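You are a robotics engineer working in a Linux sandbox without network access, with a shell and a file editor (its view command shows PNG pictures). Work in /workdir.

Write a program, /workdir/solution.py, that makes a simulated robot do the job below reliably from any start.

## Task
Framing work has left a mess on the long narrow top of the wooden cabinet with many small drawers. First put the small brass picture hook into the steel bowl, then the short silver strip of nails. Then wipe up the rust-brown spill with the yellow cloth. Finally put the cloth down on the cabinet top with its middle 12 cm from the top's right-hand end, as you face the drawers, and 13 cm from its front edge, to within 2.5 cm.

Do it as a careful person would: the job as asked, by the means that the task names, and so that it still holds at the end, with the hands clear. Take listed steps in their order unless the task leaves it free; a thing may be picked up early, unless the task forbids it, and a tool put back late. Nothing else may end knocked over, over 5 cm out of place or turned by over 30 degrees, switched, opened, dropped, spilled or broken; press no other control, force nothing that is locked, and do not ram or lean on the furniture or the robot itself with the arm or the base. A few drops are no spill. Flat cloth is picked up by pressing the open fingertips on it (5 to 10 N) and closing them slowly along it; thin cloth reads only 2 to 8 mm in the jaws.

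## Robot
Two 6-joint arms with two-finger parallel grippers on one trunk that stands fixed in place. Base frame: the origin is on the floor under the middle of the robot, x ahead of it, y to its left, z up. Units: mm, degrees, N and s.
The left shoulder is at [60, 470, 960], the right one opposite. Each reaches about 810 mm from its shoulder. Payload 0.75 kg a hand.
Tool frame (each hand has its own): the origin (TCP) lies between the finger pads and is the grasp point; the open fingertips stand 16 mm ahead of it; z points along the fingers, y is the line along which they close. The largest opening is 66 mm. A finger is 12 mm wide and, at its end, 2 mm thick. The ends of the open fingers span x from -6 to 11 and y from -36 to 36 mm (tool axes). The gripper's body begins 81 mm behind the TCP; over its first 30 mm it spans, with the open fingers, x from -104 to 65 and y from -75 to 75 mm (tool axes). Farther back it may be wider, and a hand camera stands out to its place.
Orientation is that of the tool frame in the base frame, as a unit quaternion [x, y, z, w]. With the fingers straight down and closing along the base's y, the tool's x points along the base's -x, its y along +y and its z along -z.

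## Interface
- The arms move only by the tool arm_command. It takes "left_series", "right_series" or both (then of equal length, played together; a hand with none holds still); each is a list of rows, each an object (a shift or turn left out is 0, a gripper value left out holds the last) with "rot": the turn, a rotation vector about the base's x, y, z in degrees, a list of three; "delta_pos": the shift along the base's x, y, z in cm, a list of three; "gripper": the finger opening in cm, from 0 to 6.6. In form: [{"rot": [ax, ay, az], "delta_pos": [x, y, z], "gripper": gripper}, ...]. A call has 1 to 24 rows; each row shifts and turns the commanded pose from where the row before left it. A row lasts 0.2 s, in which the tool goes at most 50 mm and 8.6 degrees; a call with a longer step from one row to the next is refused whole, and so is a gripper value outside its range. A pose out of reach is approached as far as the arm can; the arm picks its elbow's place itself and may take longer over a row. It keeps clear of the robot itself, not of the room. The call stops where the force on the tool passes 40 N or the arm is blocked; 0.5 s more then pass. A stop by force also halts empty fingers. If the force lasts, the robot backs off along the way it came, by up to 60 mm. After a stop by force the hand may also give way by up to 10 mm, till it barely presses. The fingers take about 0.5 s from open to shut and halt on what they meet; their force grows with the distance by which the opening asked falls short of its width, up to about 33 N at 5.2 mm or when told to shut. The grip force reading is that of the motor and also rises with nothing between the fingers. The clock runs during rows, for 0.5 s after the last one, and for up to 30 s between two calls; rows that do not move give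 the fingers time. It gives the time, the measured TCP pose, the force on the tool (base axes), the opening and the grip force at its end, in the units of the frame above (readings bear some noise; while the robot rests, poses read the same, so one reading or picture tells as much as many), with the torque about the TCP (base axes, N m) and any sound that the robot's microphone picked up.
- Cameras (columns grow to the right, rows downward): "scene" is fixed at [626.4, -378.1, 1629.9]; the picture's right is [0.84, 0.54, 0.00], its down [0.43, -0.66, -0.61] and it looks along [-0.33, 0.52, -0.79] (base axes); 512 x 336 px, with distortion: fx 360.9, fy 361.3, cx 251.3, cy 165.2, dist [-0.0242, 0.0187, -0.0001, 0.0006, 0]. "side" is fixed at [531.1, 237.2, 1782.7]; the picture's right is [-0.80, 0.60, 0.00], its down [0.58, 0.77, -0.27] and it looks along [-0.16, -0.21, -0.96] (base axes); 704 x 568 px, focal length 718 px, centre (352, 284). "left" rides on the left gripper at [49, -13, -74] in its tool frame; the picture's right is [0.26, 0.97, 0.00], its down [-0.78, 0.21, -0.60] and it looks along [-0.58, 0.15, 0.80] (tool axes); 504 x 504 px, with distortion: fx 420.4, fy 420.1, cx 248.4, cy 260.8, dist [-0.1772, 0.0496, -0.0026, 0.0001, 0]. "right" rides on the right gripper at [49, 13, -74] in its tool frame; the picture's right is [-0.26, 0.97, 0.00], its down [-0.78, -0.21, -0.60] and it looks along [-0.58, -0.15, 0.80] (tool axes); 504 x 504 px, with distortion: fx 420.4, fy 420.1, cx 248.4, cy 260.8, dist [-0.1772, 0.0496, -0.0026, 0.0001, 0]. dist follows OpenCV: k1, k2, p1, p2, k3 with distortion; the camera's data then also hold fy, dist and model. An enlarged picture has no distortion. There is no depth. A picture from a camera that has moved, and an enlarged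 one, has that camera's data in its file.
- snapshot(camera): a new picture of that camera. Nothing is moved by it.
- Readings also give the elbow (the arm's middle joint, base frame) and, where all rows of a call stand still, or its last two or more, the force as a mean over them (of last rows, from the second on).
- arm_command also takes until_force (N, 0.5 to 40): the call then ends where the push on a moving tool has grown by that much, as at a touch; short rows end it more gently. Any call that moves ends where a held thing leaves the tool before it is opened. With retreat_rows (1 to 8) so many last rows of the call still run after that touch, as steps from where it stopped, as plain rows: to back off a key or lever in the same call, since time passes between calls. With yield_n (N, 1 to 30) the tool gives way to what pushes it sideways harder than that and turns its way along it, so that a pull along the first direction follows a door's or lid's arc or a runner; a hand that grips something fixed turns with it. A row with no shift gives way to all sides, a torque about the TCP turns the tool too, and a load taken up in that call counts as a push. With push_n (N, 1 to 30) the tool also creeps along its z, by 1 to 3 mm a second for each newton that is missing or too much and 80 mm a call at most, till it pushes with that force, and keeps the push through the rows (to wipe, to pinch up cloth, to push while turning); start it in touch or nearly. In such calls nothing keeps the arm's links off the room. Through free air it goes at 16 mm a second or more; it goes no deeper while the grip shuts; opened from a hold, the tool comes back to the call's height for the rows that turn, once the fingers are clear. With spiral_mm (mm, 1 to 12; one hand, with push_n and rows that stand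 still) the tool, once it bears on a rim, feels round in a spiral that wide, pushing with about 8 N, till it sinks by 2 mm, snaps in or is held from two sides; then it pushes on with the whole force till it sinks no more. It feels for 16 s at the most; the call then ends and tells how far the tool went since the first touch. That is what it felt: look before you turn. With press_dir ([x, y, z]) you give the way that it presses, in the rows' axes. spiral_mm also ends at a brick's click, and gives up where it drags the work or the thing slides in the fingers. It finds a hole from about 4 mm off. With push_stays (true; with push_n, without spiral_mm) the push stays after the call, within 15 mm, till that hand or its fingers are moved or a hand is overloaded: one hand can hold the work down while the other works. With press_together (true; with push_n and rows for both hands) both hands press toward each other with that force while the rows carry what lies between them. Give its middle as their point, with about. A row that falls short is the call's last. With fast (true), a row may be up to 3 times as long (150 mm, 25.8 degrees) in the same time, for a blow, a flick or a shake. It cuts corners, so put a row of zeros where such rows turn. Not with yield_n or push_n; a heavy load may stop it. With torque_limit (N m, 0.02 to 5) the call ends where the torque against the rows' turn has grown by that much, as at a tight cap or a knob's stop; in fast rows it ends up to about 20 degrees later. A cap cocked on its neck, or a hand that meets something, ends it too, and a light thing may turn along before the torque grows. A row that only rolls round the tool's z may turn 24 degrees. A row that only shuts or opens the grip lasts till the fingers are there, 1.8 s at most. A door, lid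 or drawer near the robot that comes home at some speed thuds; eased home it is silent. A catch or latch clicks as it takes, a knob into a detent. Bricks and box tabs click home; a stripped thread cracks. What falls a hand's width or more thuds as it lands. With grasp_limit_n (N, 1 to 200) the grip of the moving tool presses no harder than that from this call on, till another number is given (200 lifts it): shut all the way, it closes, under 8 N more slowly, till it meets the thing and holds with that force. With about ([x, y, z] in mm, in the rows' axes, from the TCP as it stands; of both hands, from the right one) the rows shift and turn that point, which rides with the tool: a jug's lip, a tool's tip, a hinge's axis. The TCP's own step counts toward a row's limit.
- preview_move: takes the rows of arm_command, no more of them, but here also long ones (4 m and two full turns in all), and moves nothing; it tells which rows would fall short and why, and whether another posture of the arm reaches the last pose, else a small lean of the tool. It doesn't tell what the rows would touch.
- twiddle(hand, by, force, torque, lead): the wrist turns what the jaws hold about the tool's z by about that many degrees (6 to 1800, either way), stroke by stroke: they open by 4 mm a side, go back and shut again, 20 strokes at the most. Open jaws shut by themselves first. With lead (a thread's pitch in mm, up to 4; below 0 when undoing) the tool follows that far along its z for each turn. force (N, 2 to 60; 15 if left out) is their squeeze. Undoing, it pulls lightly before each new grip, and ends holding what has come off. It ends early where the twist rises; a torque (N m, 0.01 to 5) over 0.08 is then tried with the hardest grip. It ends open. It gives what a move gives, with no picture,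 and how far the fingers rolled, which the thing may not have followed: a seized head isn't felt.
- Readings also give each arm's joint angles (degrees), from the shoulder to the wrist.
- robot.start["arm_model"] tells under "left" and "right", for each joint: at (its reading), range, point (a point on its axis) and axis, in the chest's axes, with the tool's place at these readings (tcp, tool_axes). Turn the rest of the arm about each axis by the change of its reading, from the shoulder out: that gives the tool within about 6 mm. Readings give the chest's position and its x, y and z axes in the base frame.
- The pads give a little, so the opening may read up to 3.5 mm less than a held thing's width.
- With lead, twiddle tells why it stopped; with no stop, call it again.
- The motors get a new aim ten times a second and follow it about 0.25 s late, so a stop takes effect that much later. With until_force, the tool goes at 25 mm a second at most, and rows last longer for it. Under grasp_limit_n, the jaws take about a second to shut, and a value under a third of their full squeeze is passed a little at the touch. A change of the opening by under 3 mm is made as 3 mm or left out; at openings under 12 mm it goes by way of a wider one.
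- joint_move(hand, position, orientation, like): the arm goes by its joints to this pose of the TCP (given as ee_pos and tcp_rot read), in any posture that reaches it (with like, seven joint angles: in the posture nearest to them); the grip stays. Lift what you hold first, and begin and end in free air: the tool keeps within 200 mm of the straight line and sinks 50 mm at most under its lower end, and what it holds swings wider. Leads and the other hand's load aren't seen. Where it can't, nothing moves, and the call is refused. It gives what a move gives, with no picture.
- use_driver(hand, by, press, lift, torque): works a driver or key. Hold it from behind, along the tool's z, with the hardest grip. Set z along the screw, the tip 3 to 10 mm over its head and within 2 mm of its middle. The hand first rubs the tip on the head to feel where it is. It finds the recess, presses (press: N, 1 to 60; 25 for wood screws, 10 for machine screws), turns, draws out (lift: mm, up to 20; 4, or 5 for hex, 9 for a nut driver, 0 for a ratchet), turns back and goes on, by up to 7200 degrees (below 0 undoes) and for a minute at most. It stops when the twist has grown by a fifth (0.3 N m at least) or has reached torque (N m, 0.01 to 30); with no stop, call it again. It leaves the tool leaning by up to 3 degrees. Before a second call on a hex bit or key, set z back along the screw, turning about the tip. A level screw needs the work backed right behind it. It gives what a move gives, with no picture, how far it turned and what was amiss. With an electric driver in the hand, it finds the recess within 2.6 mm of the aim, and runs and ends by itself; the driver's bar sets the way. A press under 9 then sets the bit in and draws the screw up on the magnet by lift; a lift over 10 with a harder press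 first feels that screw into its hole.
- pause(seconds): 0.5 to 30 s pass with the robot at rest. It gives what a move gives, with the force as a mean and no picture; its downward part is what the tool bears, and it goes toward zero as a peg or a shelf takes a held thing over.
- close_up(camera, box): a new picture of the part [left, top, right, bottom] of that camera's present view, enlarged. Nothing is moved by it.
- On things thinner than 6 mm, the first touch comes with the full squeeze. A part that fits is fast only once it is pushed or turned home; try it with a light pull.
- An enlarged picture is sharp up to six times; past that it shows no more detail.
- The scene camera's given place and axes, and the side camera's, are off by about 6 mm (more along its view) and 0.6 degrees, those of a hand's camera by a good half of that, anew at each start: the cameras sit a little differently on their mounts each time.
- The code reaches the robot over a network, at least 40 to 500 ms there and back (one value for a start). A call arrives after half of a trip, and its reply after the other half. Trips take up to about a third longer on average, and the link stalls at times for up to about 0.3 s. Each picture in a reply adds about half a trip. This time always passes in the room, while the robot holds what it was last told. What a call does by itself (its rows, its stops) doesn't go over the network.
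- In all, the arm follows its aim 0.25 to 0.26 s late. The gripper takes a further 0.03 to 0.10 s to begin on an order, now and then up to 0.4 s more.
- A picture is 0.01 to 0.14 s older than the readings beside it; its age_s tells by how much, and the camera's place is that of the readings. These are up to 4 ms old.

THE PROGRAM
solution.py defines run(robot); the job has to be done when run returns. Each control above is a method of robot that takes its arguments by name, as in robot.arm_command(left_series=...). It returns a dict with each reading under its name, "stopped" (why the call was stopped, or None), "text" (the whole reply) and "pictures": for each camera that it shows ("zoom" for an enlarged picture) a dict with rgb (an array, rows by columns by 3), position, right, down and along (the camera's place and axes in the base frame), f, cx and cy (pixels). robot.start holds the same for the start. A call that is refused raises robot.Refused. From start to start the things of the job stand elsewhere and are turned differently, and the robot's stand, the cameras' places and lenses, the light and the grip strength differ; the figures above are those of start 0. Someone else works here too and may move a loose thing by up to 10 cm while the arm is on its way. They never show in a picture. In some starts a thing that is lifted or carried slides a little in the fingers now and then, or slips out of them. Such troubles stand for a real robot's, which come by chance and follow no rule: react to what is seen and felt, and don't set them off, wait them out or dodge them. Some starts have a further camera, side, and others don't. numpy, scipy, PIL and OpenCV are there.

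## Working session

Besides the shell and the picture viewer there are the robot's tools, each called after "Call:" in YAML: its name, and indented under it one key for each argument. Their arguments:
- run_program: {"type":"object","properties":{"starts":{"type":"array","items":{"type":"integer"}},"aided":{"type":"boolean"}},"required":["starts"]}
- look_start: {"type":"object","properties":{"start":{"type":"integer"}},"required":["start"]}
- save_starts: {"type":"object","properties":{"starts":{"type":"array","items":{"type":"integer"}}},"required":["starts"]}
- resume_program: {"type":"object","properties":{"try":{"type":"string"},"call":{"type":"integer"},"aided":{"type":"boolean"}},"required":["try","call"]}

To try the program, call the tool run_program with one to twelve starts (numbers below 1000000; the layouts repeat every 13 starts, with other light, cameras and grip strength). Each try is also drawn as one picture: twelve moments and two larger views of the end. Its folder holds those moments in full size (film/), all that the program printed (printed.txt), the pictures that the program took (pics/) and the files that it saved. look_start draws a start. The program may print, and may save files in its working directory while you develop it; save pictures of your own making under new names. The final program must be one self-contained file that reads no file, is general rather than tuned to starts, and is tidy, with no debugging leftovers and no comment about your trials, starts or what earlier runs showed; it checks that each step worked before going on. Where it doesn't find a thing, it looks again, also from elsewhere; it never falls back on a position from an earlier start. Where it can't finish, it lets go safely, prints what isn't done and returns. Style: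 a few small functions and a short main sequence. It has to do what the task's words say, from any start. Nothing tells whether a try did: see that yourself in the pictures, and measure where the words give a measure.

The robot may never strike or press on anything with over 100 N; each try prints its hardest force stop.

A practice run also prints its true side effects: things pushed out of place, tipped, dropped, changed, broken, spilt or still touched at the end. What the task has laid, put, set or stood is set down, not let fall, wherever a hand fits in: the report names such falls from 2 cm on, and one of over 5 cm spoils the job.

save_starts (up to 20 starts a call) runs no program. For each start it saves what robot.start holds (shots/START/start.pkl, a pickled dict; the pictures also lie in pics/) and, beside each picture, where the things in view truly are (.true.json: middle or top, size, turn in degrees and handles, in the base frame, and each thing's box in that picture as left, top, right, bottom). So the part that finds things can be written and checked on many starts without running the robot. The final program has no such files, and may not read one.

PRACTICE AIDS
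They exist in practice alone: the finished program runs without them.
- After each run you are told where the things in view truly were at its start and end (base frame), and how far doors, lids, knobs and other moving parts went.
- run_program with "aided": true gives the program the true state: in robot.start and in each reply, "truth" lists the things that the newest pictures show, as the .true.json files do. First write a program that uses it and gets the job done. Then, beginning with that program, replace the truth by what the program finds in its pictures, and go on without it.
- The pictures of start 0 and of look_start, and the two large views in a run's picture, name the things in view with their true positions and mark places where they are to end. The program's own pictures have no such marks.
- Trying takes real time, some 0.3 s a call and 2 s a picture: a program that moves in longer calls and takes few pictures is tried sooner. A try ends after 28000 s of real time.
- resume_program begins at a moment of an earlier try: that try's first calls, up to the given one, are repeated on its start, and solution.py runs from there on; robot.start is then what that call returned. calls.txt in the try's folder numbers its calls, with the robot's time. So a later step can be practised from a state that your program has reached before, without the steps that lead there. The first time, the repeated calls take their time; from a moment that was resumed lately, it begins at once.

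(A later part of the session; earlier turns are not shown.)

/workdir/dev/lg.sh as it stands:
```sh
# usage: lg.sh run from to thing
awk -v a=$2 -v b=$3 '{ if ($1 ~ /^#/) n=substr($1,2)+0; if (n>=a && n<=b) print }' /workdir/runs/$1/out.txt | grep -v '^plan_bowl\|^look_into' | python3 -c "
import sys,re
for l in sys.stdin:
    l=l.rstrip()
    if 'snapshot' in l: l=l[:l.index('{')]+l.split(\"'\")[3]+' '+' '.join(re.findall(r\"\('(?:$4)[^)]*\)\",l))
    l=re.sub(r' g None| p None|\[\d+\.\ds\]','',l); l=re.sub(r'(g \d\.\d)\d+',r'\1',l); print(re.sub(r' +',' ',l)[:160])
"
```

```bash
cd /workdir; sh dev/lg.sh 029_start300 1 90 pict | cut -c1-220; cat runs/029_start300/printed.txt | tail -20
```

```text
 #1 t1.4 r n4 d [ 48.3 -92.2 21.7] -> [ 321.7 -195.8 1105.9] [15. -0.1 6.7] F [10 12 10] w 66.0
 #2 t2.9 r n3 d [0 0 0] g 0.0 -> [ 322.6 -197.2 1105.7] [15.1 -0. 7.1] F [8 9 5] w 0.0
 #3 snapshot right ('pictu', [473.0, 122.0, 865.0], 140.0, 0)
 #4 t5.0 r n3 d [0 0 0] g 6.6 -> [ 322.4 -197.4 1105.7] [15.1 -0. 7.1] F [8 9 5] w 66.0
 #5 t6.7 r n5 d [ 4.9 -106. -106.3] -> [ 327.1 -300.7 1004.4] [25.2 0.6 8. ] F [11 8 5] w 66.0
 #6 snapshot right ('pictu', [473.0, 122.0, 865.0], 140.0, 0)
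 #7 t8.9 r n6 d [ 74.8 151.8 66.3] -> [ 400.3 -155.1 1070.5] [24.8 -0.1 0.9] F [-15 -15 -11] w 66.0
 #8 snapshot right ('pictu', [473.0, 122.0, 865.0], 140.0, 0)
 #9 t10.8 r n5 d [-84.3 -56.1 98. ] -> [ 324.2 -203.8 1167.3] [20.4 -0.1 15. ] F [11 10 13] w 66.0
 #10 snapshot right ('pictu', [473.0, 122.0, 865.0], 140.0, 0)
 #11 t12.2 r n2 d [ -2.7 4.9 -56.5] -> [ 315. -204.7 1119.3] [14.6 -0. 9.2] F [3 4 8] w 66.0
 #12 snapshot right ('pictu', [473.0, 122.0, 865.0], 140.0, 0)
 #13 t13.7 l n3 d [ 8.5 -63.5 1.1] -> [ 318. 113.9 1091.6] [-14.5 0. 7.3] F [-8 13 -7] w 66.0
 #14 t15.7 l n3 d [0 0 0] g 0.0 -> [ 318.3 111.1 1091.8] [-15. -0.2 7.8] F [-3 4 0] w 0.0
 #15 snapshot left ('pictu', [473.0, 122.0, 865.0], 140.0, 0)
 #16 t17.9 l n3 d [0 0 0] g 6.6 -> [ 320.1 110.4 1092. ] [-15. -0.2 8.1] F [0 1 1] w 66.0
 #17 t19.7 l n6 d [ 23.3 0.3 -91.5] -> [338.5 109.2 991.3] [-49.9 -0.6 10.5] F [ 8 -12 4] w 66.0
 #18 snapshot left ('pictu', [473.0, 122.0, 865.0], 140.0, 0)
 #19 t22.0 l n7 d [ 95. 137.1 77.8] -> [ 427.1 250.3 1077.5] [-45.1 -0.3 -6.4] F [-16 10 -11] w 66.0
 #20 snapshot left ('pictu', [473.0, 122.0, 865.0], 140.0, 0)
 #21 t23.9 l n5 d [-100.5 -16.7 23.3] -> [ 336.9 227.8 1095.9] [-15.1 0.8 6.4] F [11 -8 8] w 66.0
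 #22 snapshot left ('pictu', [473.0, 122.0, 865.0], 140.0, 0)
 #23 t25.7 l n4 d [ -17.3 -117.5 -5.9] -> [ 316.3 114. 1093.6] [-14.7 -0.2 9.4] F [ -7 13 -10] w 66.0
 #24 snapshot left ('pictu', [473.0, 122.0, 865.0], 140.0, 0)
survey (_Proxy, (right, left)) => Top([ 414.2 -310.8 865.4] 0.8 259.8) 
 right [ 4.4 -2.9 2. -2.3 1.2 1.6] [-3.7 1.5 16. ] [ 30.8 47. 509.1]
 left [-1.2 0.8 -3. -7.4 -1. 3.2] [ 3.1 -1.7 16. ] [ 31.8 51.4 499.7]
 #25 snapshot left ('pictu', [473.0, 122.0, 865.0], 140.0, 0)
0.16 find_bowl (View) => None 
 #26 t29.7 l n4 d [ 15.3 115. 9.4] -> [ 332.5 223.6 1095.2] [-15.5 0. 7.5] F [ 9 -11 6] w 66.0
 #27 snapshot left ('pictu', [473.0, 122.0, 865.0], 140.0, 0)
0.43 find_bowl (View) => [564.4 278.3 865.4] 
search (left, bowl, find_bowl) => [564.4 278.3 865.4] 
 #28 t32.0 l n4 d [ -12.6 -113.5 -5.2] -> [ 318.1 117.4 1095.3] [-14.9 -0.1 8.3] F [ -9 16 -13] w 66.0
 #29 snapshot left ('pictu', [473.0, 122.0, 865.0], 140.0, 0)
0.78 find_small (View, pictu) => ([477.4 126.1 865.4], 140.76) 
plan_grip (left, pictu, ([477.4 126.1 865.4], 140.76)) => (30.00, [-39.5 0. 10. ]) 
 #30 t35.7 l n7 d [ 150.2 16. -129.9] -> [464.5 133.7 962.4] [-39.2 -0.2 9.5] F [-17 13 -4] w 66.0
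 #31 t36.9 l n3 d [ 3.6 0.1 -62. ] -> [469.9 131.1 904.9] [-39.7 -0.4 10.9] F [ 2 -2 5] w 66.0
 #32 t38.2 l n3 d [0 0 0] g 3.0 -> [470.5 131.9 901.7] [-39.7 -0.1 10.7] F [-3 2 2] w 30.0
 #33 snapshot left ('pictu', [473.0, 122.0, 865.0], 140.0, 0)
0.77 find_small (View, pictu) => ([470.3 132. 865.4], 140.76) 
 #34 t40.9 l n1 d [ 2.6 -2.2 -7.7] -> [471.9 132.1 892.8] [-39.4 -0.2 9.8] F [-15 13 -2] w 30.0
 #35 t41.7 l n1 d [ 1. -2.3 -10.8] -> [475. 129.6 886.3] [-39.3 -0.1 10.1] F [ 2 -2 5] w 30.0
 #36 t44.0 l n8 d [0 0 0] p 5 -> [475.1 129.2 862. ] [-39.1 -0.2 10.1] F [1 0 5] w 30.0
 #37 t46.3 l n8 d [0 0 0] p 5 -> [475.3 129. 854.1] [-39.4 -0.1 10.3] F [ 0 0 10] w 29.8
 #38 t48.5 l n8 d [0 0 0] p 5 -> [475.2 129. 854.2] [-39.4 -0.1 10.3] F [ 0 0 11] w 29.8
 #39 snapshot left ('pictu', [473.0, 122.0, 865.0], 140.0, 0)
0.87 find_small (View, pictu) => ([475.4 131.1 865.4], 140.76) 
straddle (left, pictu, ([470.3 132. 865.4], 140.76), [-39.5 0. 10. ]) => True 
 #40 t51.5 l n6 d [0 0 0] g 0.0 -> [472.1 123.4 853.8] [-39.8 -0.3 10.9] F [ 5 -7 10] w 12.9
 #41 t52.9 l n1 d [0 0 0] -> [472.3 123.5 854. ] [-39.7 -0.3 10.9] F [-10 5 4] w 13.3
 #42 t54.0 l n2 d [ 0. 0. 46.4] -> [471.3 129.7 872.2] [-39.8 0.1 7.8] F [-2 1 -8] w 13.2
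 #43 t54.8 l n1 d [ 0. 0. 28.2] -> [471.9 130. 899.4] [-39.8 0.1 7.6] F [ 0 0 -8] w 13.2
pick_up (left, pictu, ([477.4 126.1 865.4], 140.76)) => True 
 #44 t56.1 l n3 d [ 0. 0. 66.] -> [474.9 128.1 965.6] [-39.7 0.2 7.7] F [-1 0 -7] w 13.2
 #45 t58.7 l n6 d [ 56.5 163.3 9.8] -> [533.2 288.8 983.4] [-21. -0. 8.4] F [ 8 -2 5] w 0.0 stopped in row 6 (left hand): the held thing left the tool; the comm
 #46 t59.6 l n1 d [-1.3 1.9 -8. ] -> [530.9 290. 979.2] [-20.7 -0.1 7.8] F [ 8 -3 5] w 0.0
 #47 snapshot left ('pictu', [518.0, -67.0, 2.0], 20.0, 163)
0.53 find_bowl (View) => [567.4 277.3 865.4] 
 #48 t62.2 l n3 d [0 0 0] g 2.3 -> [530.9 290.2 978. ] [-20.8 -0.2 7.7] F [-1 0 2] w 22.9
set_in_bowl (left, pictu) => False 
 #49 t63.7 l n3 d [0 0 0] g 6.6 -> [531. 290.3 977.9] [-20.8 -0.2 7.7] F [-2 0 0] w 66.0
 #50 t64.5 l n1 d [ 3.7 -0.6 -2.5] -> [532.5 290.8 977.6] [-20.8 0.1 8. ] F [-7 3 0] w 66.0
 #51 snapshot left ('pictu', [518.0, -67.0, 2.0], 20.0, 163)
0.51 find_bowl (View) => [566.4 277.3 865.4] 
0.00 lies_in_bowl (View, pictu) => False 
 #52 t67.7 l n3 d [0 0 0] g 6.6 -> [532.9 290.7 977.4] [-20.8 0.1 8.1] F [-7 2 0] w 66.0
 #53 t70.2 l n9 d [-203. -60.5 122.6] -> [ 336.3 226.8 1089. ] [-14.9 0.9 6.6] F [ 0 1 -7] w 66.0
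 #54 snapshot left ('pictu', [518.0, -67.0, 2.0], 20.0, 163)
0.00 find_small (View, pictu) => None 
 #55 t73.1 l n5 d [ 97.1 19.5 -19.9] -> [ 424.8 250.5 1082.5] [-44.6 -0.8 -6.4] F [-19 11 -12] w 66.0
 #56 snapshot left ('pictu', [518.0, -67.0, 2.0], 20.0, 163)
0.00 find_small (View, pictu) => None 
 #57 t76.7 l n7 d [ -88.5 -137.1 -81.7] -> [343.4 111.7 988.3] [-50.2 0.1 10.2] F [ 12 -15 4] w 66.0
 #58 snapshot left ('pictu', [518.0, -67.0, 2.0], 20.0, 163)
0.00 find_small (View, pictu) => None 
 #59 snapshot scene ('pictu', [518.0, -67.0, 2.0], 20.0, 163)
0.00 find_small (View, pictu) => None 
 #60 snapshot side 
0.00 find_small (View, pictu) => None 
 #61 t83.2 l n6 d [-23.6 -1.2 101.7] -> [ 317.4 110.8 1099.1] [-15. 0.7 9.8] F [ -9 17 -12] w 66.0
 #62 snapshot left 
0.00 find_small (View, pictu) => None 
 #63 t86.1 l n4 d [ 13.2 119.3 0.9] -> [ 332.6 224.9 1095. ] [-14.9 0.2 7.2] F [ 9 -12 9] w 66.0
 #64 snapshot left 
0.00 find_small (View, pictu) => None 
 #65 t89.4 l n5 d [100.9 21.2 -25.9] -> [ 426.1 252.5 1075.5] [-44.7 -1. -7. ] F [-18 10 -12] w 66.0
 #66 snapshot left 
0.00 find_small (View, pictu) => None 
 #67 t92.9 l n7 d [ -90. -139. -74.7] -> [342. 113.2 990.1] [-49.9 -0.1 9.8] F [ 11 -15 4] w 66.0
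 #68 snapshot left 
0.00 find_small (View, pictu) => None 
 #69 snapshot scene 
0.00 find_small (View, pictu) => None 
 #70 snapshot side 
0.00 find_small (View, pictu) => None 
 #71 t99.3 l n5 d [-22.3 -2.6 99.9] -> [ 319.9 109.7 1099.4] [-15.3 0.8 10.2] F [ -9 17 -11] w 66.0
 #72 snapshot left 
0.00 find_small (View, pictu) => None 
 #73 t102.2 l n5 d [ 10.8 120.4 0.6] -> [ 331.8 225.4 1096.6] [-14.9 0.6 6.9] F [ 9 -12 9] w 66.0
 #74 snapshot left 
0.00 find_small (View, pictu) => None 
 #75 t105.1 l n5 d [101.7 20.8 -27.5] -> [ 426.7 252.7 1076.2] [-44.7 -1.3 -6.9] F [-17 11 -12] w 66.0
 #76 snapshot left 
0.00 find_small (View, pictu) => None 
 #77 t108.6 l n7 d [ -90.6 -139.3 -75.4] -> [343. 112.7 987.4] [-50. 0. 9.9] F [ 11 -15 2] w 66.0
 #78 snapshot left 
0.00 find_small (View, pictu) => None 
 #79 snapshot scene 
0.00 find_small (View, pictu) => None 
 #80 snapshot side 
0.00 find_small (View, pictu) => None 
 #81 t115.8 l n9 d [190.1 177.7 -12. ] -> [527.8 287.7 985. ] [-20.9 0.4 11.7] F [-17 7 -6] w 66.0
 #82 snapshot left 
0.52 find_bowl (View) => [565.4 277.3 865.4] 
0.00 lies_in_bowl (View, pictu) => False 
stand_clear (left) => None 
stand_clear (right) => None 
Stopped: the picture hook couldn't be found or held. Not done: put the picture hook into the bowl; put the strip of nails into the bowl; wipe up the spill; put the cloth in its place
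```

```bash
cd /workdir; cat dev/main.py
```

```text
"""Puts a picture hook and a strip of nails into a bowl, wipes up a spill and lays the cloth down.

Lengths are in mm and angles in degrees. Places are in the base frame unless they are
(u, v) on the cabinet top: u from its front edge, v from its right-hand end.
"""
from collections import namedtuple
from contextlib import suppress
from itertools import chain, product

import cv2
import numpy as np
from scipy.optimize import least_squares
from scipy.spatial.transform import Rotation as Rot

Kind = namedtuple("Kind", "name length width height from_afar from_near seat")
Thing = namedtuple("Thing", "place yaw")

CLOTH_GOAL = (130, 120)
BOWL_RADIUS, BOWL_HEIGHT, BOWL_FLOOR = 60, 60, 6
SHOULDERS = {"left": np.array([60, 470, 960]), "right": np.array([60, -470, 960])}
ARM, WRIST = 580, 216               # shoulder to wrist when nearly stretched; wrist to fingertips
FINGERTIP = 35                      # from the middle of the open fingers
SAFE, HOVER, NEAR = 100, 35, 16     # heights: clear of the bowl; clear of the small things; to creep down from
UP, STILL = np.array([0.0, 0.0, 1.0]), {"delta_pos": [0, 0, 0]}
FIXED_CAMERAS = ("side", "scene")
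HAND_DOUBT, FIXED_DOUBT = (4, 4, 3, 3, 3, 3), (5, 5, 5, 0.4, 0.4, 0.4)     # likely errors of place and turn
GRID = np.mgrid[-60:360, -30:900]       # (u, v) of the cells of a plan view
# Postures from which a hand looks over the top: the fingertips' place and (yaw, tilt, lean).
OUTLOOKS = {"left": np.array([[(320, 110, 1090), (-15, 0, 8)], [(330, 230, 1100), (-15, 0, 8)],
                              [(430, 250, 1070), (-45, 0, -8)], [(340, 110, 1000), (-50, 0, 12)]]),
            "right": np.array([[(320, -200, 1110), (15, 0, 8)], [(320, -210, 1170), (20, 0, 16)],
                               [(400, -150, 1070), (25, 0, 0)], [(330, -300, 1000), (25, 0, 8)]])}
# Outer points of fingers, rail and camera, from the fingertips in the tool's axes.
HAND_BODY = np.array([(x, side * y, z) for side in (-1, 1) for x, y, z in (
    (0, 24, -15), (10, 38, -40), (-10, 38, -40), (20, 38, -65), (-20, 38, -65),
    (25, 78, -85), (-25, 78, -85), (65, 35, -85), (65, 0, -85))])


class Unfinished(Exception):
    """A step that could not be done."""


def heading(yaw):
    return np.array([np.cos(np.radians(yaw)), np.sin(np.radians(yaw)), 0.0])


def bearing(way):
    return np.degrees(np.arctan2(way[1], way[0]))


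def span(way):
    return np.linalg.norm(way[..., :2], axis=-1)


def tool_turn(angles):
    """The tool's orientation for (yaw, tilt, lean); all zero is straight down, camera to the robot.

    Tilt lifts the left fingertip over the right one; lean points the fingers forward.
    """
    return Rot.from_euler("ZXY", np.multiply(angles, [1, 1, -1]), degrees=True) * Rot.from_quat([0, 1, 0, 0])


# ---------------------------------------------------------------- pictures
# A colour is a = log(R/G), b = log(G/B) and light = log(G), each less that of the top's wood.

def is_brass(a, b, light):
    return (b + 0.25 * np.maximum(light, 0) > 0.2) & (a < 0.3)


def is_steel(a, b, light):
    return a + b < -0.3


def is_ribbed_steel(a, b, light):
    ribs = cv2.cornerMinEigenVal(np.nan_to_num(light), 5) > 0.0025
    return ribs & is_steel(a, b, light) & ~grown(np.isnan(light), 2)


def is_cloth(a, b, light):
    return (a < -0.055) & (b > -0.3) & (b < 0.25) & (light > -0.7)


def is_rust(a, b, light):
    return (a > -0.05) & (b < -0.09) & (light > -1.1) & (light < -0.3)


HOOK = Kind("picture hook", 40, 14, 3, is_brass, is_brass, 12)
NAILS = Kind("strip of nails", 60, 12, 9, is_steel, is_ribbed_steel, -10)
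CLOTH = Kind("cloth", 156, 156, 8, is_cloth, is_cloth, None)


def disc(size):
    return cv2.getStructuringElement(cv2.MORPH_ELLIPSE, (size, size))


def grown(mask, by):
    return cv2.dilate(mask.astype(np.uint8), disc(2 * by + 1)) > 0


def opened(mask, thinnest):
    return cv2.morphologyEx(mask.astype(np.uint8), cv2.MORPH_OPEN, disc(thinnest))


def outlines(mask, thinnest):
    """The outlines of the mask's patches, largest first."""
    found = cv2.findContours(opened(mask, thinnest), cv2.RETR_EXTERNAL, cv2.CHAIN_APPROX_NONE)[0]
    return sorted(found, key=cv2.contourArea, reverse=True)


def wood_colour(colour, guess):
    """The commonest colour near the guess; with no guess, near the richest of the bright colours."""
    if guess is None:
        richness = np.where(colour[..., 2] > np.percentile(colour[..., 2], 95) - 0.6, colour[..., :2].sum(-1), 0)
        guess = np.median(colour[richness > np.percentile(richness, 93)], 0)
    for _ in range(4):
        alike = colour[(abs(colour - guess) < (0.06, 0.09, 0.6)).all(-1)]
        guess = np.median(alike, 0) if len(alike) > 5000 else guess
    return guess


class Top:
    """The cabinet top's front right corner, turn and depth; the bowl's last place; the fixed cameras' errors."""

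    def __init__(self, x, y, z, yaw, depth):
        self.corner, self.z, self.yaw, self.depth = np.array([x, y, z]), z, yaw, depth
        self.axes = np.array([heading(yaw), heading(yaw + 90), UP])
        self.bowl, self.cameras = None, {}

    def at(self, u, v, height=0.0):
        return self.corner + np.stack(np.broadcast_arrays(u, v, height), -1) @ self.axes

    def local(self, places):
        return (places - self.corner) @ self.axes.T

    def margin(self, places):
        """How far places lie within the top's edges."""
        u, v, _ = np.moveaxis(self.local(places), -1, 0)
        return np.minimum(np.minimum(u, self.depth - u), v)


class View:
    """One picture's colours, with its camera's lens and place."""

    def __init__(self, picture, wood=None, pivot=None, error=(0,) * 6):
        logs = np.log(cv2.GaussianBlur(picture["rgb"].astype(np.float32), (0, 0), 1) + 2)
        colour = np.dstack([logs[..., 0] - logs[..., 1], logs[..., 1] - logs[..., 2], logs[..., 1]])
        self.wood = wood_colour(colour, wood)
        self.colour = colour - self.wood
        self.focal = np.array([picture["f"], picture.get("fy", picture["f"])])
        self.centre = np.array([picture["cx"], picture["cy"]])
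        self.dist = np.array(picture.get("dist", np.zeros(5)), float)
        self.given = np.array([picture[key] for key in ("position", "right", "down", "along")], float)
        self.pivot = self.given[0] if pivot is None else pivot
        self.correct(error)

    def correct(self, error):
        """Shifts the camera by error[:3] and turns it by error[3:] about the pivot."""
        turn = Rot.from_rotvec(error[3:], degrees=True)
        self.place = self.pivot + error[:3] + turn.apply(self.given[0] - self.pivot)
        self.axes = turn.apply(self.given[1:])

    def rays(self, pixels):
        """Unit directions in the camera's own axes."""
        flat = ((np.array(pixels, float) - self.centre) / self.focal).reshape(-1, 1, 2)
        flat = cv2.undistortPointsIter(flat, np.eye(3), self.dist, None, None, (3, 30, 1e-6))[:, 0]
        rays = np.c_[flat, np.ones(len(flat))]
        return rays / np.linalg.norm(rays, axis=1)[:, None]

    def pixels(self, places):
        seen = (places - self.place) @ self.axes.T
        x, y = np.moveaxis(seen[..., :2] / np.maximum(seen[..., 2:], 1), -1, 0)
        k1, k2, p1, p2, k3 = self.dist
        r = np.minimum(x * x + y * y, 1.2)
        gain = 1 + r * (k1 + r * (k2 + r * k3))
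        bent = [x * gain + 2 * p1 * x * y + p2 * (r + 2 * x * x), y * gain + 2 * p2 * x * y + p1 * (r + 2 * y * y)]
        return np.where(seen[..., 2:] > 1, np.stack(bent, -1) * self.focal + self.centre, -9)

    def plan(self, top, height=0.0, margin=2):
        """The colours on the grid at a height over the top; NaN where hidden or seen beside the top."""
        places = top.at(*GRID, height)
        colour = cv2.remap(self.colour, np.float32(self.pixels(places)), None, cv2.INTER_LINEAR,
                           borderValue=(np.nan,) * 3)
        behind = places + (places - self.place) * height / (self.place[2] - top.z - height)
        colour[top.margin(behind) < margin] = np.nan
        return np.moveaxis(colour, -1, 0)


# ---------------------------------------------------------------- finding things

def top_edges(view):
    """Rays to the top's front edge, back edge and right-hand end, as far as they show."""
    a, b, light = np.moveaxis(view.colour, -1, 0)
    found = outlines((a + b > -0.25) & (light > -0.5), 7)
    if not found:
        return [np.zeros((0, 3))] * 3
    pixels = np.concatenate(found[:1])[:, 0]
    rays = view.rays(pixels)
    down = rays @ view.axes
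    level = down[:, :2] / np.maximum(-down[:, 2:], 0.1)
    run = np.roll(level, -8, 0) - np.roll(level, 8, 0)
    hidden = grown(np.pad(np.isnan(a[1:-1, 1:-1]), 1, constant_values=True), 6)[pixels[:, 1], pixels[:, 0]]
    return [rays[~hidden & (run @ way > 0.9 * span(run))] for way in ((0, -1), (0, 1), (1, 0))]


def fit_top(views, doubts):
    """The top, and each camera's error of place and turn, that agree best with the edges in its views."""
    edges = [[top_edges(view) for view in own] for own in views]
    doubt = np.concatenate(doubts)

    def misses(x, cap):
        top = Top(*x[:5])
        lines = [(top.corner, top.axes[1]), (top.at(top.depth, 0), -top.axes[1]), (top.corner, -top.axes[0])]
        result = []
        for own, own_edges, error in zip(views, edges, x[5:].reshape(-1, 6)):
            for view, seen in zip(own, own_edges):
                view.correct(error)
                for rays, (point, way) in zip(seen, lines):
                    inward = view.axes @ np.cross(point - view.place, way)
                    result.append(view.focal[0] * rays @ inward / np.linalg.norm(inward))
        miss = np.concatenate(result) - 1       # an outline runs a pixel inside its edge
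        return np.r_[0.1 * np.sign(miss) * cap * np.sqrt(np.log1p((miss / cap) ** 2)), x[5:] / doubt]

    x = np.r_[400, -300, 800, 0, 300, 0 * doubt]
    for cap in (50, 10, 3):
        x = least_squares(misses, x, args=(cap,), x_scale="jac").x
    return Top(*x[:5]), x[5:].reshape(-1, 6)


def best_match(evidence, patterns):
    """The highest score of any pattern on a plan view, which pattern it was, and its (u, v)."""
    scores = np.array([cv2.filter2D(np.float32(evidence), -1, np.float32(p), borderType=0) for p in patterns])
    which, row, column = np.unravel_index(scores.argmax(), scores.shape)
    return scores.max(), which, GRID[:, row, column]


def beyond_bar(offsets, kind, yaw):
    """How far points, given from the middle of a thing, lie beyond its ends and beyond its sides."""
    return (abs(offsets[..., :2] @ heading(yaw)[:2]) - kind.length / 2,
            abs(offsets[..., :2] @ heading(yaw + 90)[:2]) - kind.width / 2)


def bar_pattern(kind, yaw):
    """Scores up to 1 on a bar of the thing's size that stands free at its sides and ends."""
    reach = int(np.hypot(kind.length, kind.width) / 2) + 15
    along, across = beyond_bar(np.mgrid[-reach:reach + 1, -reach:reach + 1].transpose(1, 2, 0), kind, yaw)
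    body = np.clip(0.5 - along / 6, 0, 1) * np.clip(0.5 - across / 4, 0, 1)
    sides = (along < 0) * np.clip(across / 4, 0, 1) * (across < 9)
    ends = (across < 0) * np.clip(along / 10, 0, 1) * (along < 14)
    return body / body.sum() - 0.6 * sides / sides.sum() - 0.5 * ends / ends.sum()


def best_bar(evidence, top, kind):
    yaws = range(0, 180, 5)
    score, which, (u, v) = best_match(evidence, [bar_pattern(kind, yaw) for yaw in yaws])
    return Thing(top.at(u, v), top.yaw + yaws[which]) if score > 0.4 else None


def clear_of_bowl(view, top, spare):
    """The cells of a plan view that the bowl neither stands on nor hides, with some to spare."""
    places = top.at(*GRID)
    sight = (view.place - places) * BOWL_HEIGHT / (view.place[2] - top.z)
    return np.all([span(places + share * sight - top.bowl) > BOWL_RADIUS * (3 + share) / 4 + spare
                   for share in np.linspace(0, 1, 4)], 0)


def unseen(colour, top):
    """The cells of a plan view that lie well on the top, but behind a finger or outside the picture."""
    return np.isnan(colour[0]) & (top.margin(top.at(*GRID)) > 20)


def find_small(view, top, kind):
    """The thing on the top. From afar, where no detail shows, only what is small and seen whole counts."""
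    colour, free = view.plan(top, kind.height), clear_of_bowl(view, top, 8)
    if view.place[2] < top.z + 160:
        return best_bar(kind.from_near(*colour) & free, top, kind)
    evidence = kind.from_afar(*colour) & free
    _, patch, boxes, _ = cv2.connectedComponentsWithStats(opened(evidence | grown(unseen(colour, top), 2), 5))
    return best_bar(evidence & (span(boxes[patch, 2:4]) < 100), top, kind)


def find_bowl(view, top):
    """The middle of the bowl's foot, from the circle of its rim."""
    colour = view.plan(top, BOWL_HEIGHT, margin=-np.inf)
    evidence = np.where(np.isnan(colour[0]), 0, is_steel(*colour) - 0.5)
    out = np.hypot(*np.mgrid[-75:76, -75:76])
    rings = [np.sign(radius - out) * np.clip(9 - abs(radius - out), 0, None) / (radius * 254)
             for radius in BOWL_RADIUS + np.arange(-4, 8)]
    score, which, (u, v) = best_match(evidence, rings)
    return top.at(u, v) if score > 0.3 and top.margin(top.at(u, v)) > 0 else None


def bowl_has_moved(view, top):
    """From just over its rim, where little of that shows: whether the steel is not where the bowl was."""
    colour = view.plan(top, BOWL_HEIGHT)
    wrong = is_steel(*colour) != (span(top.at(*GRID) - top.bowl) < BOWL_RADIUS)
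    seen = ~np.isnan(colour[0])
    return wrong[seen].sum() > 0.22 * seen.sum()


def find_cloth(view, top):
    """The middle of the cloth, if all of it is in view.

    Bright wood looks yellow too, so only the yellowest cells count, as many as the cloth has, and
    only within the square that fits them best. Their hull takes in stains and folds.
    """
    colour = view.plan(top, CLOTH.height, margin=4)
    redness = np.where(is_cloth(*colour) & clear_of_bowl(view, top, 10), colour[0], 0)
    evidence = redness < np.sort(redness, None)[CLOTH.length * CLOTH.width]
    square = best_bar(evidence, top, CLOTH)
    if square is None:
        return None
    within = np.maximum(*beyond_bar(top.at(*GRID) - square.place, CLOTH, square.yaw)) < 6
    found = outlines(cv2.morphologyEx(opened(evidence & within, 7), cv2.MORPH_CLOSE, disc(25)), 7)
    if not found or grown(unseen(colour, top), 3)[found[0][:, 0, 1], found[0][:, 0, 0]].mean() > 0.13:
        return None
    moments = cv2.moments(cv2.convexHull(found[0]))
    return top.at(*(GRID[:, 0, 0] + np.array([moments["m01"], moments["m10"]]) / moments["m00"]))


def find_spill(view, top):
    """The places that are covered by the spill; None if none is."""
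    rust = opened(is_rust(*view.plan(top, margin=8)) & clear_of_bowl(view, top, 20), 5)
    return top.at(*GRID)[rust > 0] if rust.any() else None


def lies_in_bowl(view, top, kind):
    evidence = kind.from_near(*view.plan(top, BOWL_FLOOR + kind.height, margin=-np.inf))
    return best_bar(evidence & (span(top.at(*GRID) - top.bowl) < BOWL_RADIUS - 8), top, kind) is not None
< truncated lines 329-400 >
...ad("width"), 0, 66), opening, rows + 1)[1:]
            if self.play([{"gripper": float(width) / 10} for width in widths], **options):
                return True
        return False

    def holds(self):
        return bool(0.6 < self.read("width") < 25)

    def wrist(self, place, angles):
        """Where the wrist would be, from the shoulder, for the fingertips at a place."""
        fingers = Rot.from_rotvec(-self.error[3:], degrees=True).apply(tool_turn(angles).apply(UP))
        return place - self.error[:3] - WRIST * fingers - self.shoulder

    def reaching(self, place, lean=0):
        """Angles with which the hand points from its shoulder to a place, leaning more only if it must."""
        angles = np.array([bearing(place - self.shoulder), 0, lean])
        while angles[2] < 40 and np.linalg.norm(self.wrist(place, angles)) > ARM + 10:
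            angles[2] += 1
        return angles

    def rise(self, z):
        """Goes straight up; the soft arm may need several tries to leave what it pressed on."""
        for _ in range(3):
            if self.place[2] < z - 15:
                self.go(np.r_[self.place[:2], z])

    def travel(self, top, place, angles):
        """Goes to a place by a way that is clear of all on the top."""
        self.rise(top.z + SAFE)
        above = np.r_[place[:2], max(place[2], top.z + SAFE)]
        if not any(self.go(above, angles) for _ in range(3)):
            raise Unfinished(f"the {self.name} arm is blocked")
        if place[2] < top.z + SAFE:
            self.go(place, angles)

    def touch(self, z, push):
        """Creeps down until the fingertips, or what they hold, bear on something at about that height."""
        for _ in range(6):
            before = self.place[2]
            if self.play([STILL] * 8, push) and before - self.place[2] < 1 and before < z + 30:
                self.last_touch = self.place, self.angles
                return True
        return False

    def level(self):
        """Rocks the open, pressing fingertips to the tilt at which their middle is lowest, as both bear there."""
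        place, angles, felt = self.place, self.angles, []
        for tilt in (6, 12, 8, 4, 0, -4, -8, -12):
            self.go(place, angles + [0, tilt, 0], push=7)
            felt.append((self.angles[1], self.place[2]))
        tilts, heights = np.transpose(felt[1:])
        options = np.linspace(tilts[0] - 1, tilts[-1] + 1, 90)
        rises = FINGERTIP * abs(np.sin(np.radians(tilts[:, None] - options)))
        angles[1] = options[np.polyfit(tilts, heights[:, None] - rises, 1, full=True)[1].argmin()]
        return self.go(place, angles, push=7) and self.go(place, angles, push=7)

    def sight_fingertips(self):
        """Finds the point of the shut fingers in the picture, since the camera sits a little off."""
        self.jaws(0)
        view, corner = self.look(fingers=True), np.array([7.0, 0.0, 0.0])
        column, row = np.int32(view.pixels(self.place + self.turn.apply(corner))) - 45
        found = outlines(view.colour[row:row + 90, column:column + 90, 2] < -0.95, 5)
        self.jaws(66)
        if found and 3 < found[0][:, 0, 1].min() < 80:
            outline = found[0][:, 0]
            point = outline[outline[:, 1] < outline[:, 1].min() + 4].mean(0) + (column, row)
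            eye, ray = self.turn.inv().apply([view.place - self.place, view.rays(point)[0] @ view.axes])
            self.tip = self.tip + eye - ray * eye[2] / ray[2] - corner


def survey(robot, hands):
    """Looks over the top from each outlook, and corrects the hands' readings by what they saw."""
    views = []
    for hand in hands:
        hand.go(*OUTLOOKS[hand.name][0])
        hand.sight_fingertips()
        views.append([])
        for outlook in OUTLOOKS[hand.name][::-1]:
            hand.go(*outlook)
            views[-1].append(hand.look())
    fixed = {name: [View(picture)] for name, picture in robot.start["pictures"].items() if name in FIXED_CAMERAS}
    top, errors = fit_top([*views, *fixed.values()], [HAND_DOUBT] * len(views) + [FIXED_DOUBT] * len(fixed))
    for hand, error in zip(hands, errors):
        hand.error = error
    top.cameras = dict(zip(fixed, errors[len(hands):]))
    return top


def fixed_views(robot, top):
    for name, error in top.cameras.items():
        yield View(robot.snapshot(camera=name)["pictures"][name], error=error)


def outlook_views(hand, top):
    """Shut fingers hide the far half of the picture, so a hand that holds something leans further."""
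    for place, angles in OUTLOOKS[hand.name]:
        if np.linalg.norm(hand.place - place) > 25:
            hand.travel(top, place, angles + [0, 0, 20 * hand.holds()])
        yield hand.look()


def sightings(hand, top, find, *what, rounds=1):
    """Whatever `find` finds in one view after the other; a laden hand moves only if it has to."""
    for _ in range(rounds):
        at_once = fixed_views(hand.robot, top) if hand.holds() else ()
        for view in chain(at_once, outlook_views(hand, top), fixed_views(hand.robot, top)):
            found = find(view, top, *what)
            if found is not None:
                yield found


def search(hand, top, name, find):
    for found in sightings(hand, top, find):
        return found
    raise Unfinished(f"the {name} is nowhere to be seen")


# ---------------------------------------------------------------- into the bowl

def plan_grip(hand, top, kind, thing):
    """The opening, and the angles that best line the hand up with the thing.

    They keep it within reach and clear of the bowl, with no fingertip dipping over the top's edge.
    """
    outward = bearing(thing.place - hand.shoulder)
    options = np.array(list(product(outward + np.arange(-90, 91, 5), range(-12, 13, 4), range(0, 41, 5))))
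    (yaw, tilt, lean), turns = options.T, tool_turn(options).as_matrix()
    skew = abs((yaw - thing.yaw + 90) % 180 - 90)
    beyond = np.linalg.norm(hand.wrist(thing.place + SAFE * UP, options), axis=1) - ARM
    body = thing.place - top.bowl + np.einsum("nij,kj->nki", turns, HAND_BODY)
    inside = np.minimum(BOWL_RADIUS + 10 - span(body), BOWL_HEIGHT + 15 - body[..., 2]).max(1)
    tips = thing.place + np.einsum("nij,kj->nki", turns, [(0, -15, 0), (0, 15, 0)])
    dip = (top.z + 2.5 - top.margin(tips).clip(0) / 6 - tips[..., 2]).max(1)
    costs = (skew / 15, lean / 20, tilt / kind.height, (yaw - outward) / 90,
             beyond.clip(0) / 4, inside.clip(0) / 3, dip.clip(0))
    best = np.square(costs).sum(0).argmin()
    return kind.width + 16 + 0.005 * skew[best] ** 2, options[best]


def straddle(hand, top, kind, thing, angles):
    """Sets the open fingertips down on both sides of the thing, and again if they are seen off its middle."""
    for _ in range(3):
        hand.rise(top.z + HOVER)
        aim = thing.place + hand.place - hand.toe
        for height in (NEAR + 12, NEAR):
            hand.go(aim + height * UP, angles)
        if not hand.touch(top.z, 5):
            return False
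        thing = find_small(hand.look(), top, kind._replace(height=kind.height + hand.toe[2] - top.z))
        axes = np.array([heading(angles[0]), heading(angles[0] + 90)])
        if thing is None or (abs(axes @ (thing.place - hand.toe)) < (kind.length / 5, 7)).all():
            break
    return True


def pick_up(hand, top, kind, thing):
    """Hovers over the thing, follows it if it has moved, and grips it lightly by its middle."""
    for attempt in range(4):
        opening, angles = plan_grip(hand, top, kind, thing)
        hand.travel(top, thing.place + HOVER * UP - 12 * heading(angles[0]), angles)
        hand.jaws(opening + 4 * attempt)
        guess, thing = thing, find_small(hand.look(), top, kind)
        if thing is None:
            return False
        if span(thing.place - guess.place) > 20 or abs(np.sin(np.radians(thing.yaw - guess.yaw))) > 0.3:
            continue
        if straddle(hand, top, kind, thing, angles):
            hand.jaws(0, rows=6, grasp_limit_n=200)
            hand.play([STILL], grasp_limit_n=12)        # a hard grip may squeeze the thing out
            hand.rise(top.z + HOVER)
            if hand.holds():
                return True
    return False


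def look_into_bowl(hand, top):
    """Hovers over the bowl, follows it if it has moved, and gives the view from there."""
    for seen in chain([top.bowl], sightings(hand, top, find_bowl)):
        for _ in range(3):
            angles = hand.reaching(seen + SAFE * UP, np.clip(hand.angles[2], 0, 12))
            hand.travel(top, seen + (SAFE + 10) * UP - 35 * heading(angles[0]), angles)
            view = hand.look()
            guess, seen = seen, find_bowl(view, top)
            if seen is None:
                break
            if span(seen - guess) < 20:
                top.bowl = seen
                return view
    raise Unfinished("the bowl couldn't be seen from above")


def set_in_bowl(hand, top, kind):
    """Carries the held thing over the bowl and sets it on its floor; tells whether it stayed in the grip."""
    for attempt in range(4):
        look_into_bowl(hand, top)
        angles = hand.reaching(top.bowl + SAFE * UP, np.clip(hand.angles[2], 0, 12))
        seat = top.bowl + kind.seat * heading(angles[0] + 90) + 0.4 * angles[2] * heading(angles[0])
        if hand.holds():
            hand.travel(top, seat + (BOWL_HEIGHT + 10) * UP, angles)
            if attempt < 2 and bowl_has_moved(hand.look(), top):
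                continue
        if hand.holds():
            hand.go(seat + (BOWL_FLOOR + NEAR) * UP, angles, step=15)
        if not hand.holds() or hand.touch(top.z + BOWL_FLOOR, 4):
            held = hand.holds()
            hand.jaws(kind.width + 9)
            return held
    raise Unfinished("the bowl's floor wasn't felt")


def put_in_bowl(hand, top, kind):
    """Puts the thing in, and again whenever it isn't seen there but on the top."""
    set_down = False
    for thing in sightings(hand, top, find_small, kind, rounds=3):
        if pick_up(hand, top, kind, thing):
            set_down = set_in_bowl(hand, top, kind)
            hand.rise(top.z + SAFE)
            hand.jaws(66)
            if lies_in_bowl(look_into_bowl(hand, top), top, kind):
                return
        hand.rise(top.z + SAFE)
        hand.jaws(66)
    if not (set_down or lies_in_bowl(look_into_bowl(hand, top), top, kind)):
        raise Unfinished(f"the {kind.name} couldn't be found or held")


# ---------------------------------------------------------------- the cloth

def pinch_cloth(hand, top, angles):
    """Presses the open fingertips on the cloth's middle and closes them slowly along it."""
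    for cloth in sightings(hand, top, find_cloth, rounds=2):
        hand.travel(top, cloth + HOVER * UP, angles)
        hand.go(cloth + NEAR * UP, angles)
        if hand.touch(top.z, 6) and hand.level() and hand.jaws(0, rows=14, push=6) and hand.holds():
            return
        let_go(hand, top)
    raise Unfinished("the cloth couldn't be found or pinched up")


def slide(hand, top, places):
    """Slides the pinched cloth through places, pressing it on the top, within reach and clear of the bowl."""
    rows, last = [], hand.place
    for place in places:
        place = np.r_[place[:2], last[2]]
        wrist, bowl = hand.wrist(place, hand.angles), top.bowl - place
        place -= wrist * [1, 1, 0] * max(0, 1 - np.sqrt((ARM + 18) ** 2 - wrist[2] ** 2) / span(wrist))
        place -= bowl * [1, 1, 0] * max(0, (BOWL_RADIUS + 35) / span(bowl) - 1)
        count = int(span(place - last) / 14) + 1
        rows += [{"delta_pos": list((place - last) / count / 10)}] * count
        last = place
    return hand.play(rows, push=5) and hand.holds()


def plan_strokes(hand, spill):
    """Strokes to and fro over the spill, from its far side to its near side."""
    axes = np.array([heading(bearing(spill.mean(0) - hand.shoulder) + turn) for turn in (0, 90)])
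    (near, right), (far, left) = np.percentile(spill @ axes.T, (0, 100), axis=0)
    lines = np.linspace(far, near, int((far - near) / 25) + 2)
    return [(out, end) @ axes for k, out in enumerate(lines) for end in (right - 25, left + 25)[::(-1) ** k]]


def let_go(hand, top):
    """Opens the fingers on the top, which spreads a pinched cloth, and goes up."""
    hand.jaws(66, rows=8, push=4)
    hand.rise(top.z + SAFE)


def wipe_up(hand, watcher, top):
    """Wipes until the other hand's camera sees no more of the spill."""
    spill = search(watcher, top, "spill", find_spill)
    angles = np.array([bearing(spill.mean(0) - hand.shoulder), 0, 40])
    for _ in range(4):
        if not hand.holds():
            pinch_cloth(hand, top, angles)
        if not slide(hand, top, plan_strokes(hand, spill) + [top.at(*CLOTH_GOAL)]):
            let_go(hand, top)
            continue
        spill = find_spill(watcher.look(), top)
        if spill is None:
            return
    raise Unfinished("some of the spill is left")


def lay_cloth(hand, top):
    """Draws the cloth to its place and lets go; then measures, and does it again if it lies off."""
    goal, angles = top.at(*CLOTH_GOAL), hand.angles
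    aim = goal + hand.place - hand.toe + 5 * top.axes[1]     # the cloth runs on a little as it spreads
    for _ in range(4):
        if not hand.holds():
            pinch_cloth(hand, top, angles)
            slide(hand, top, [aim + 70 * top.axes[1]])
        for _ in range(2):
            slide(hand, top, [aim])
        let_go(hand, top)
        if span(search(hand, top, "cloth", find_cloth) - goal) < 16:
            return
    raise Unfinished("the cloth lies off its place")


def stand_clear(hand, top):
    """Sets down whatever the hand still holds, where it last touched the top, and goes up."""
    if hand.holds() and hand.last_touch:
        if hand.place[2] > top.z + 20:
            hand.travel(top, hand.last_touch[0] + NEAR * UP, hand.last_touch[1])
            hand.touch(top.z, 4)
        hand.jaws(30, rows=6, push=4)
    hand.rise(top.z + SAFE)


def run(robot):
    left, right, top = Hand(robot, "left"), Hand(robot, "right"), None
    steps = [("put the picture hook into the bowl", lambda: put_in_bowl(left, top, HOOK)),
             ("put the strip of nails into the bowl", lambda: put_in_bowl(left, top, NAILS)),
             ("wipe up the spill", lambda: wipe_up(right, left, top)),
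             ("put the cloth in its place", lambda: lay_cloth(right, top))]
    try:
        top = survey(robot, [right, left])
        top.bowl = search(left, top, "bowl", find_bowl)
        while steps:
            steps[0][1]()
            del steps[0]
        print("All done.")
    except (Unfinished, robot.Refused) as trouble:
        print(f"Stopped: {trouble}. Not done:", "; ".join(name for name, _ in steps))
        for hand in (left, right) if top else ():
            with suppress(Unfinished, robot.Refused):
                stand_clear(hand, top)
```

```bash
cd /workdir; sed -n 325,405p dev/main.py; ls runs/029_start300 runs/029_start300/pics runs/029_start300/film; sed -n 38,50p runs/029_start300/calls.txt; grep -n "#45" runs/029_start300/out.txt
```

```text
def lies_in_bowl(view, top, kind):
    evidence = kind.from_near(*view.plan(top, BOWL_FLOOR + kind.height, margin=-np.inf))
    return best_bar(evidence & (span(top.at(*GRID) - top.bowl) < BOWL_RADIUS - 8), top, kind) is not None


# ---------------------------------------------------------------- the hands

class Hand:
    """An arm, steered by the point between its fingertips, and the camera that rides on it."""

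    def __init__(self, robot, name):
        self.robot, self.name, self.shoulder, self.reading = robot, name, SHOULDERS[name], robot.start
        self.error, self.tip = np.zeros(6), np.array([0.0, 0.0, 16.0])
        self.wood = self.last_touch = None

    def read(self, what):
        return np.array(self.reading[f"{self.name}_{what}"], float)

    @property
    def turn(self):
        return Rot.from_rotvec(self.error[3:], degrees=True) * Rot.from_quat(self.read("tcp_rot"))

    @property
    def angles(self):
        return (self.turn * tool_turn((0, 0, 0)).inv()).as_euler("ZXY", degrees=True) * [1, 1, -1]

    @property
    def place(self):
        return self.read("ee_pos") + self.error[:3] + self.turn.apply(self.tip)

    @property
    def toe(self):
        """Where the fingertips bear on the top: leaning ones do so with their rear corner."""
        return self.place + self.turn.apply([np.clip(self.angles[2] / 3, 0, 7), 0, 0])

    def look(self, fingers=False):
        """A view from the hand, with its own fingers blanked out unless they are asked for."""
        picture = self.robot.snapshot(camera=self.name)["pictures"][self.name]
        view = View(picture, self.wood, self.read("ee_pos"), self.error)
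        if self.wood is None:
            self.wood = view.wood
        zone, inner = np.zeros(view.colour.shape[:2], np.uint8), self.read("width") / 2 - 5
        for side in () if fingers else (-1, 1):
            corners = np.array([[12, inner, 5], [0, inner, -20], [-9, inner, -70], [0, 120, -70], [12, 120, 5]])
            cv2.fillPoly(zone, [np.int32(view.pixels(self.place + self.turn.apply(corners * [1, side, 1])))], 1)
        view.colour[grown(zone & (view.colour[..., 2] < -0.75), 3)] = np.nan
        return view

    def play(self, rows, push=None, **options):
        """Runs rows, pressing down with `push` newtons if given; tells whether they ran to the end."""
        if push:
            options.update(push_n=push, press_dir=[0, 0, -1])
        for first in range(0, len(rows), 24):
            self.reading = self.robot.arm_command(**{f"{self.name}_series": rows[first:first + 24]}, **options)
            if self.reading["stopped"]:
                return False
        return True

    def go(self, place, angles=None, step=30, push=None):
        """Takes the fingertips straight to a place; with `push`, along what they press on."""
        shift = (place - self.place) * [1, 1, not push]
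        swing = np.zeros(3) if angles is None else angles - self.angles
        count = int(max(np.linalg.norm(shift) / step, np.linalg.norm(swing) / 7)) + 1
        share = np.linspace(0, 1, count + 1)[:, None]
        turns = tool_turn(self.angles + share * swing)
        shifts = np.diff(share * shift - turns.apply(self.tip), axis=0)
        spins = (turns[1:] * turns[:-1].inv()).as_rotvec(degrees=True)
        spins = Rot.from_rotvec(-self.error[3:], degrees=True).apply(spins)
        rows = [{"delta_pos": list(d / 10), "rot": list(s)} for d, s in zip(shifts, spins)]
        return self.play(rows + [STILL] * 4 if push else rows, push)

    def jaws(self, opening, rows=3, **options):
        """Opens or shuts the fingers evenly, and goes on if a stop has halted them."""
        for _ in range(3):
            widths = np.linspace(np.clip(self.read("width"), 0, 66), opening, rows + 1)[1:]
            if self.play([{"gripper": float(width) / 10} for width in widths], **options):
                return True
        return False

    def holds(self):
runs/029_start300:
calls.txt
film
film.png
log.pkl
out.txt
pics
printed.txt
solution.py

runs/029_start300/film:
00_0s.png
01_11s.png
02_24s.png
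03_36s.png
04_46s.png
05_59s.png
06_64s.png
07_77s.png
08_86s.png
09_95s.png
10_109s.png
11_116s.png

runs/029_start300/pics:
000_left.json
000_left.png
000_right.json
000_right.png
000_scene.json
000_scene.png
000_side.json
000_side.png
003_right.json
003_right.png
007_right.json
007_right.png
009_right.json
009_right.png
012_right.json
012_right.png
014_right.json
014_right.png
017_left.json
017_left.png
021_left.json
021_left.png
023_left.json
023_left.png
026_left.json
026_left.png
028_left.json
028_left.png
029_left.json
029_left.png
032_left.json
032_left.png
034_left.json
034_left.png
039_left.json
039_left.png
047_left.json
047_left.png
057_left.json
057_left.png
062_left.json
062_left.png
066_left.json
066_left.png
068_left.json
068_left.png
071_left.json
071_left.png
072_scene.json
072_scene.png
073_side.json
073_side.png
075_left.json
075_left.png
078_left.json
078_left.png
080_left.json
080_left.png
083_left.json
083_left.png
084_scene.json
084_scene.png
085_side.json
085_side.png
087_left.json
087_left.png
090_left.json
090_left.png
092_left.json
092_left.png
095_left.json
095_left.png
096_scene.json
096_scene.png
097_side.json
097_side.png
099_left.json
099_left.png
38 48.5 s arm_command
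39 48.6 s snapshot
40 51.5 s arm_command
41 52.9 s arm_command
42 54.0 s arm_command
43 54.8 s arm_command
44 56.1 s arm_command
45 58.7 s arm_command
46 59.6 s arm_command
47 59.7 s snapshot
48 62.2 s arm_command
49 63.7 s arm_command
50 64.5 s arm_command
57:  #45 t58.7 l n6 d [ 56.5 163.3   9.8] g None p None -> [533.2 288.8 983.4] [-21.   -0.    8.4] F [ 8 -2  5] w 0.0 stopped in row 6 (left hand): the held thing left the tool; the commanded pose is now the measured one ['heard: thud, thud', 'stopped in row 6 (left hand): the held thing left the tool; the commanded pose is now the measured one']
```

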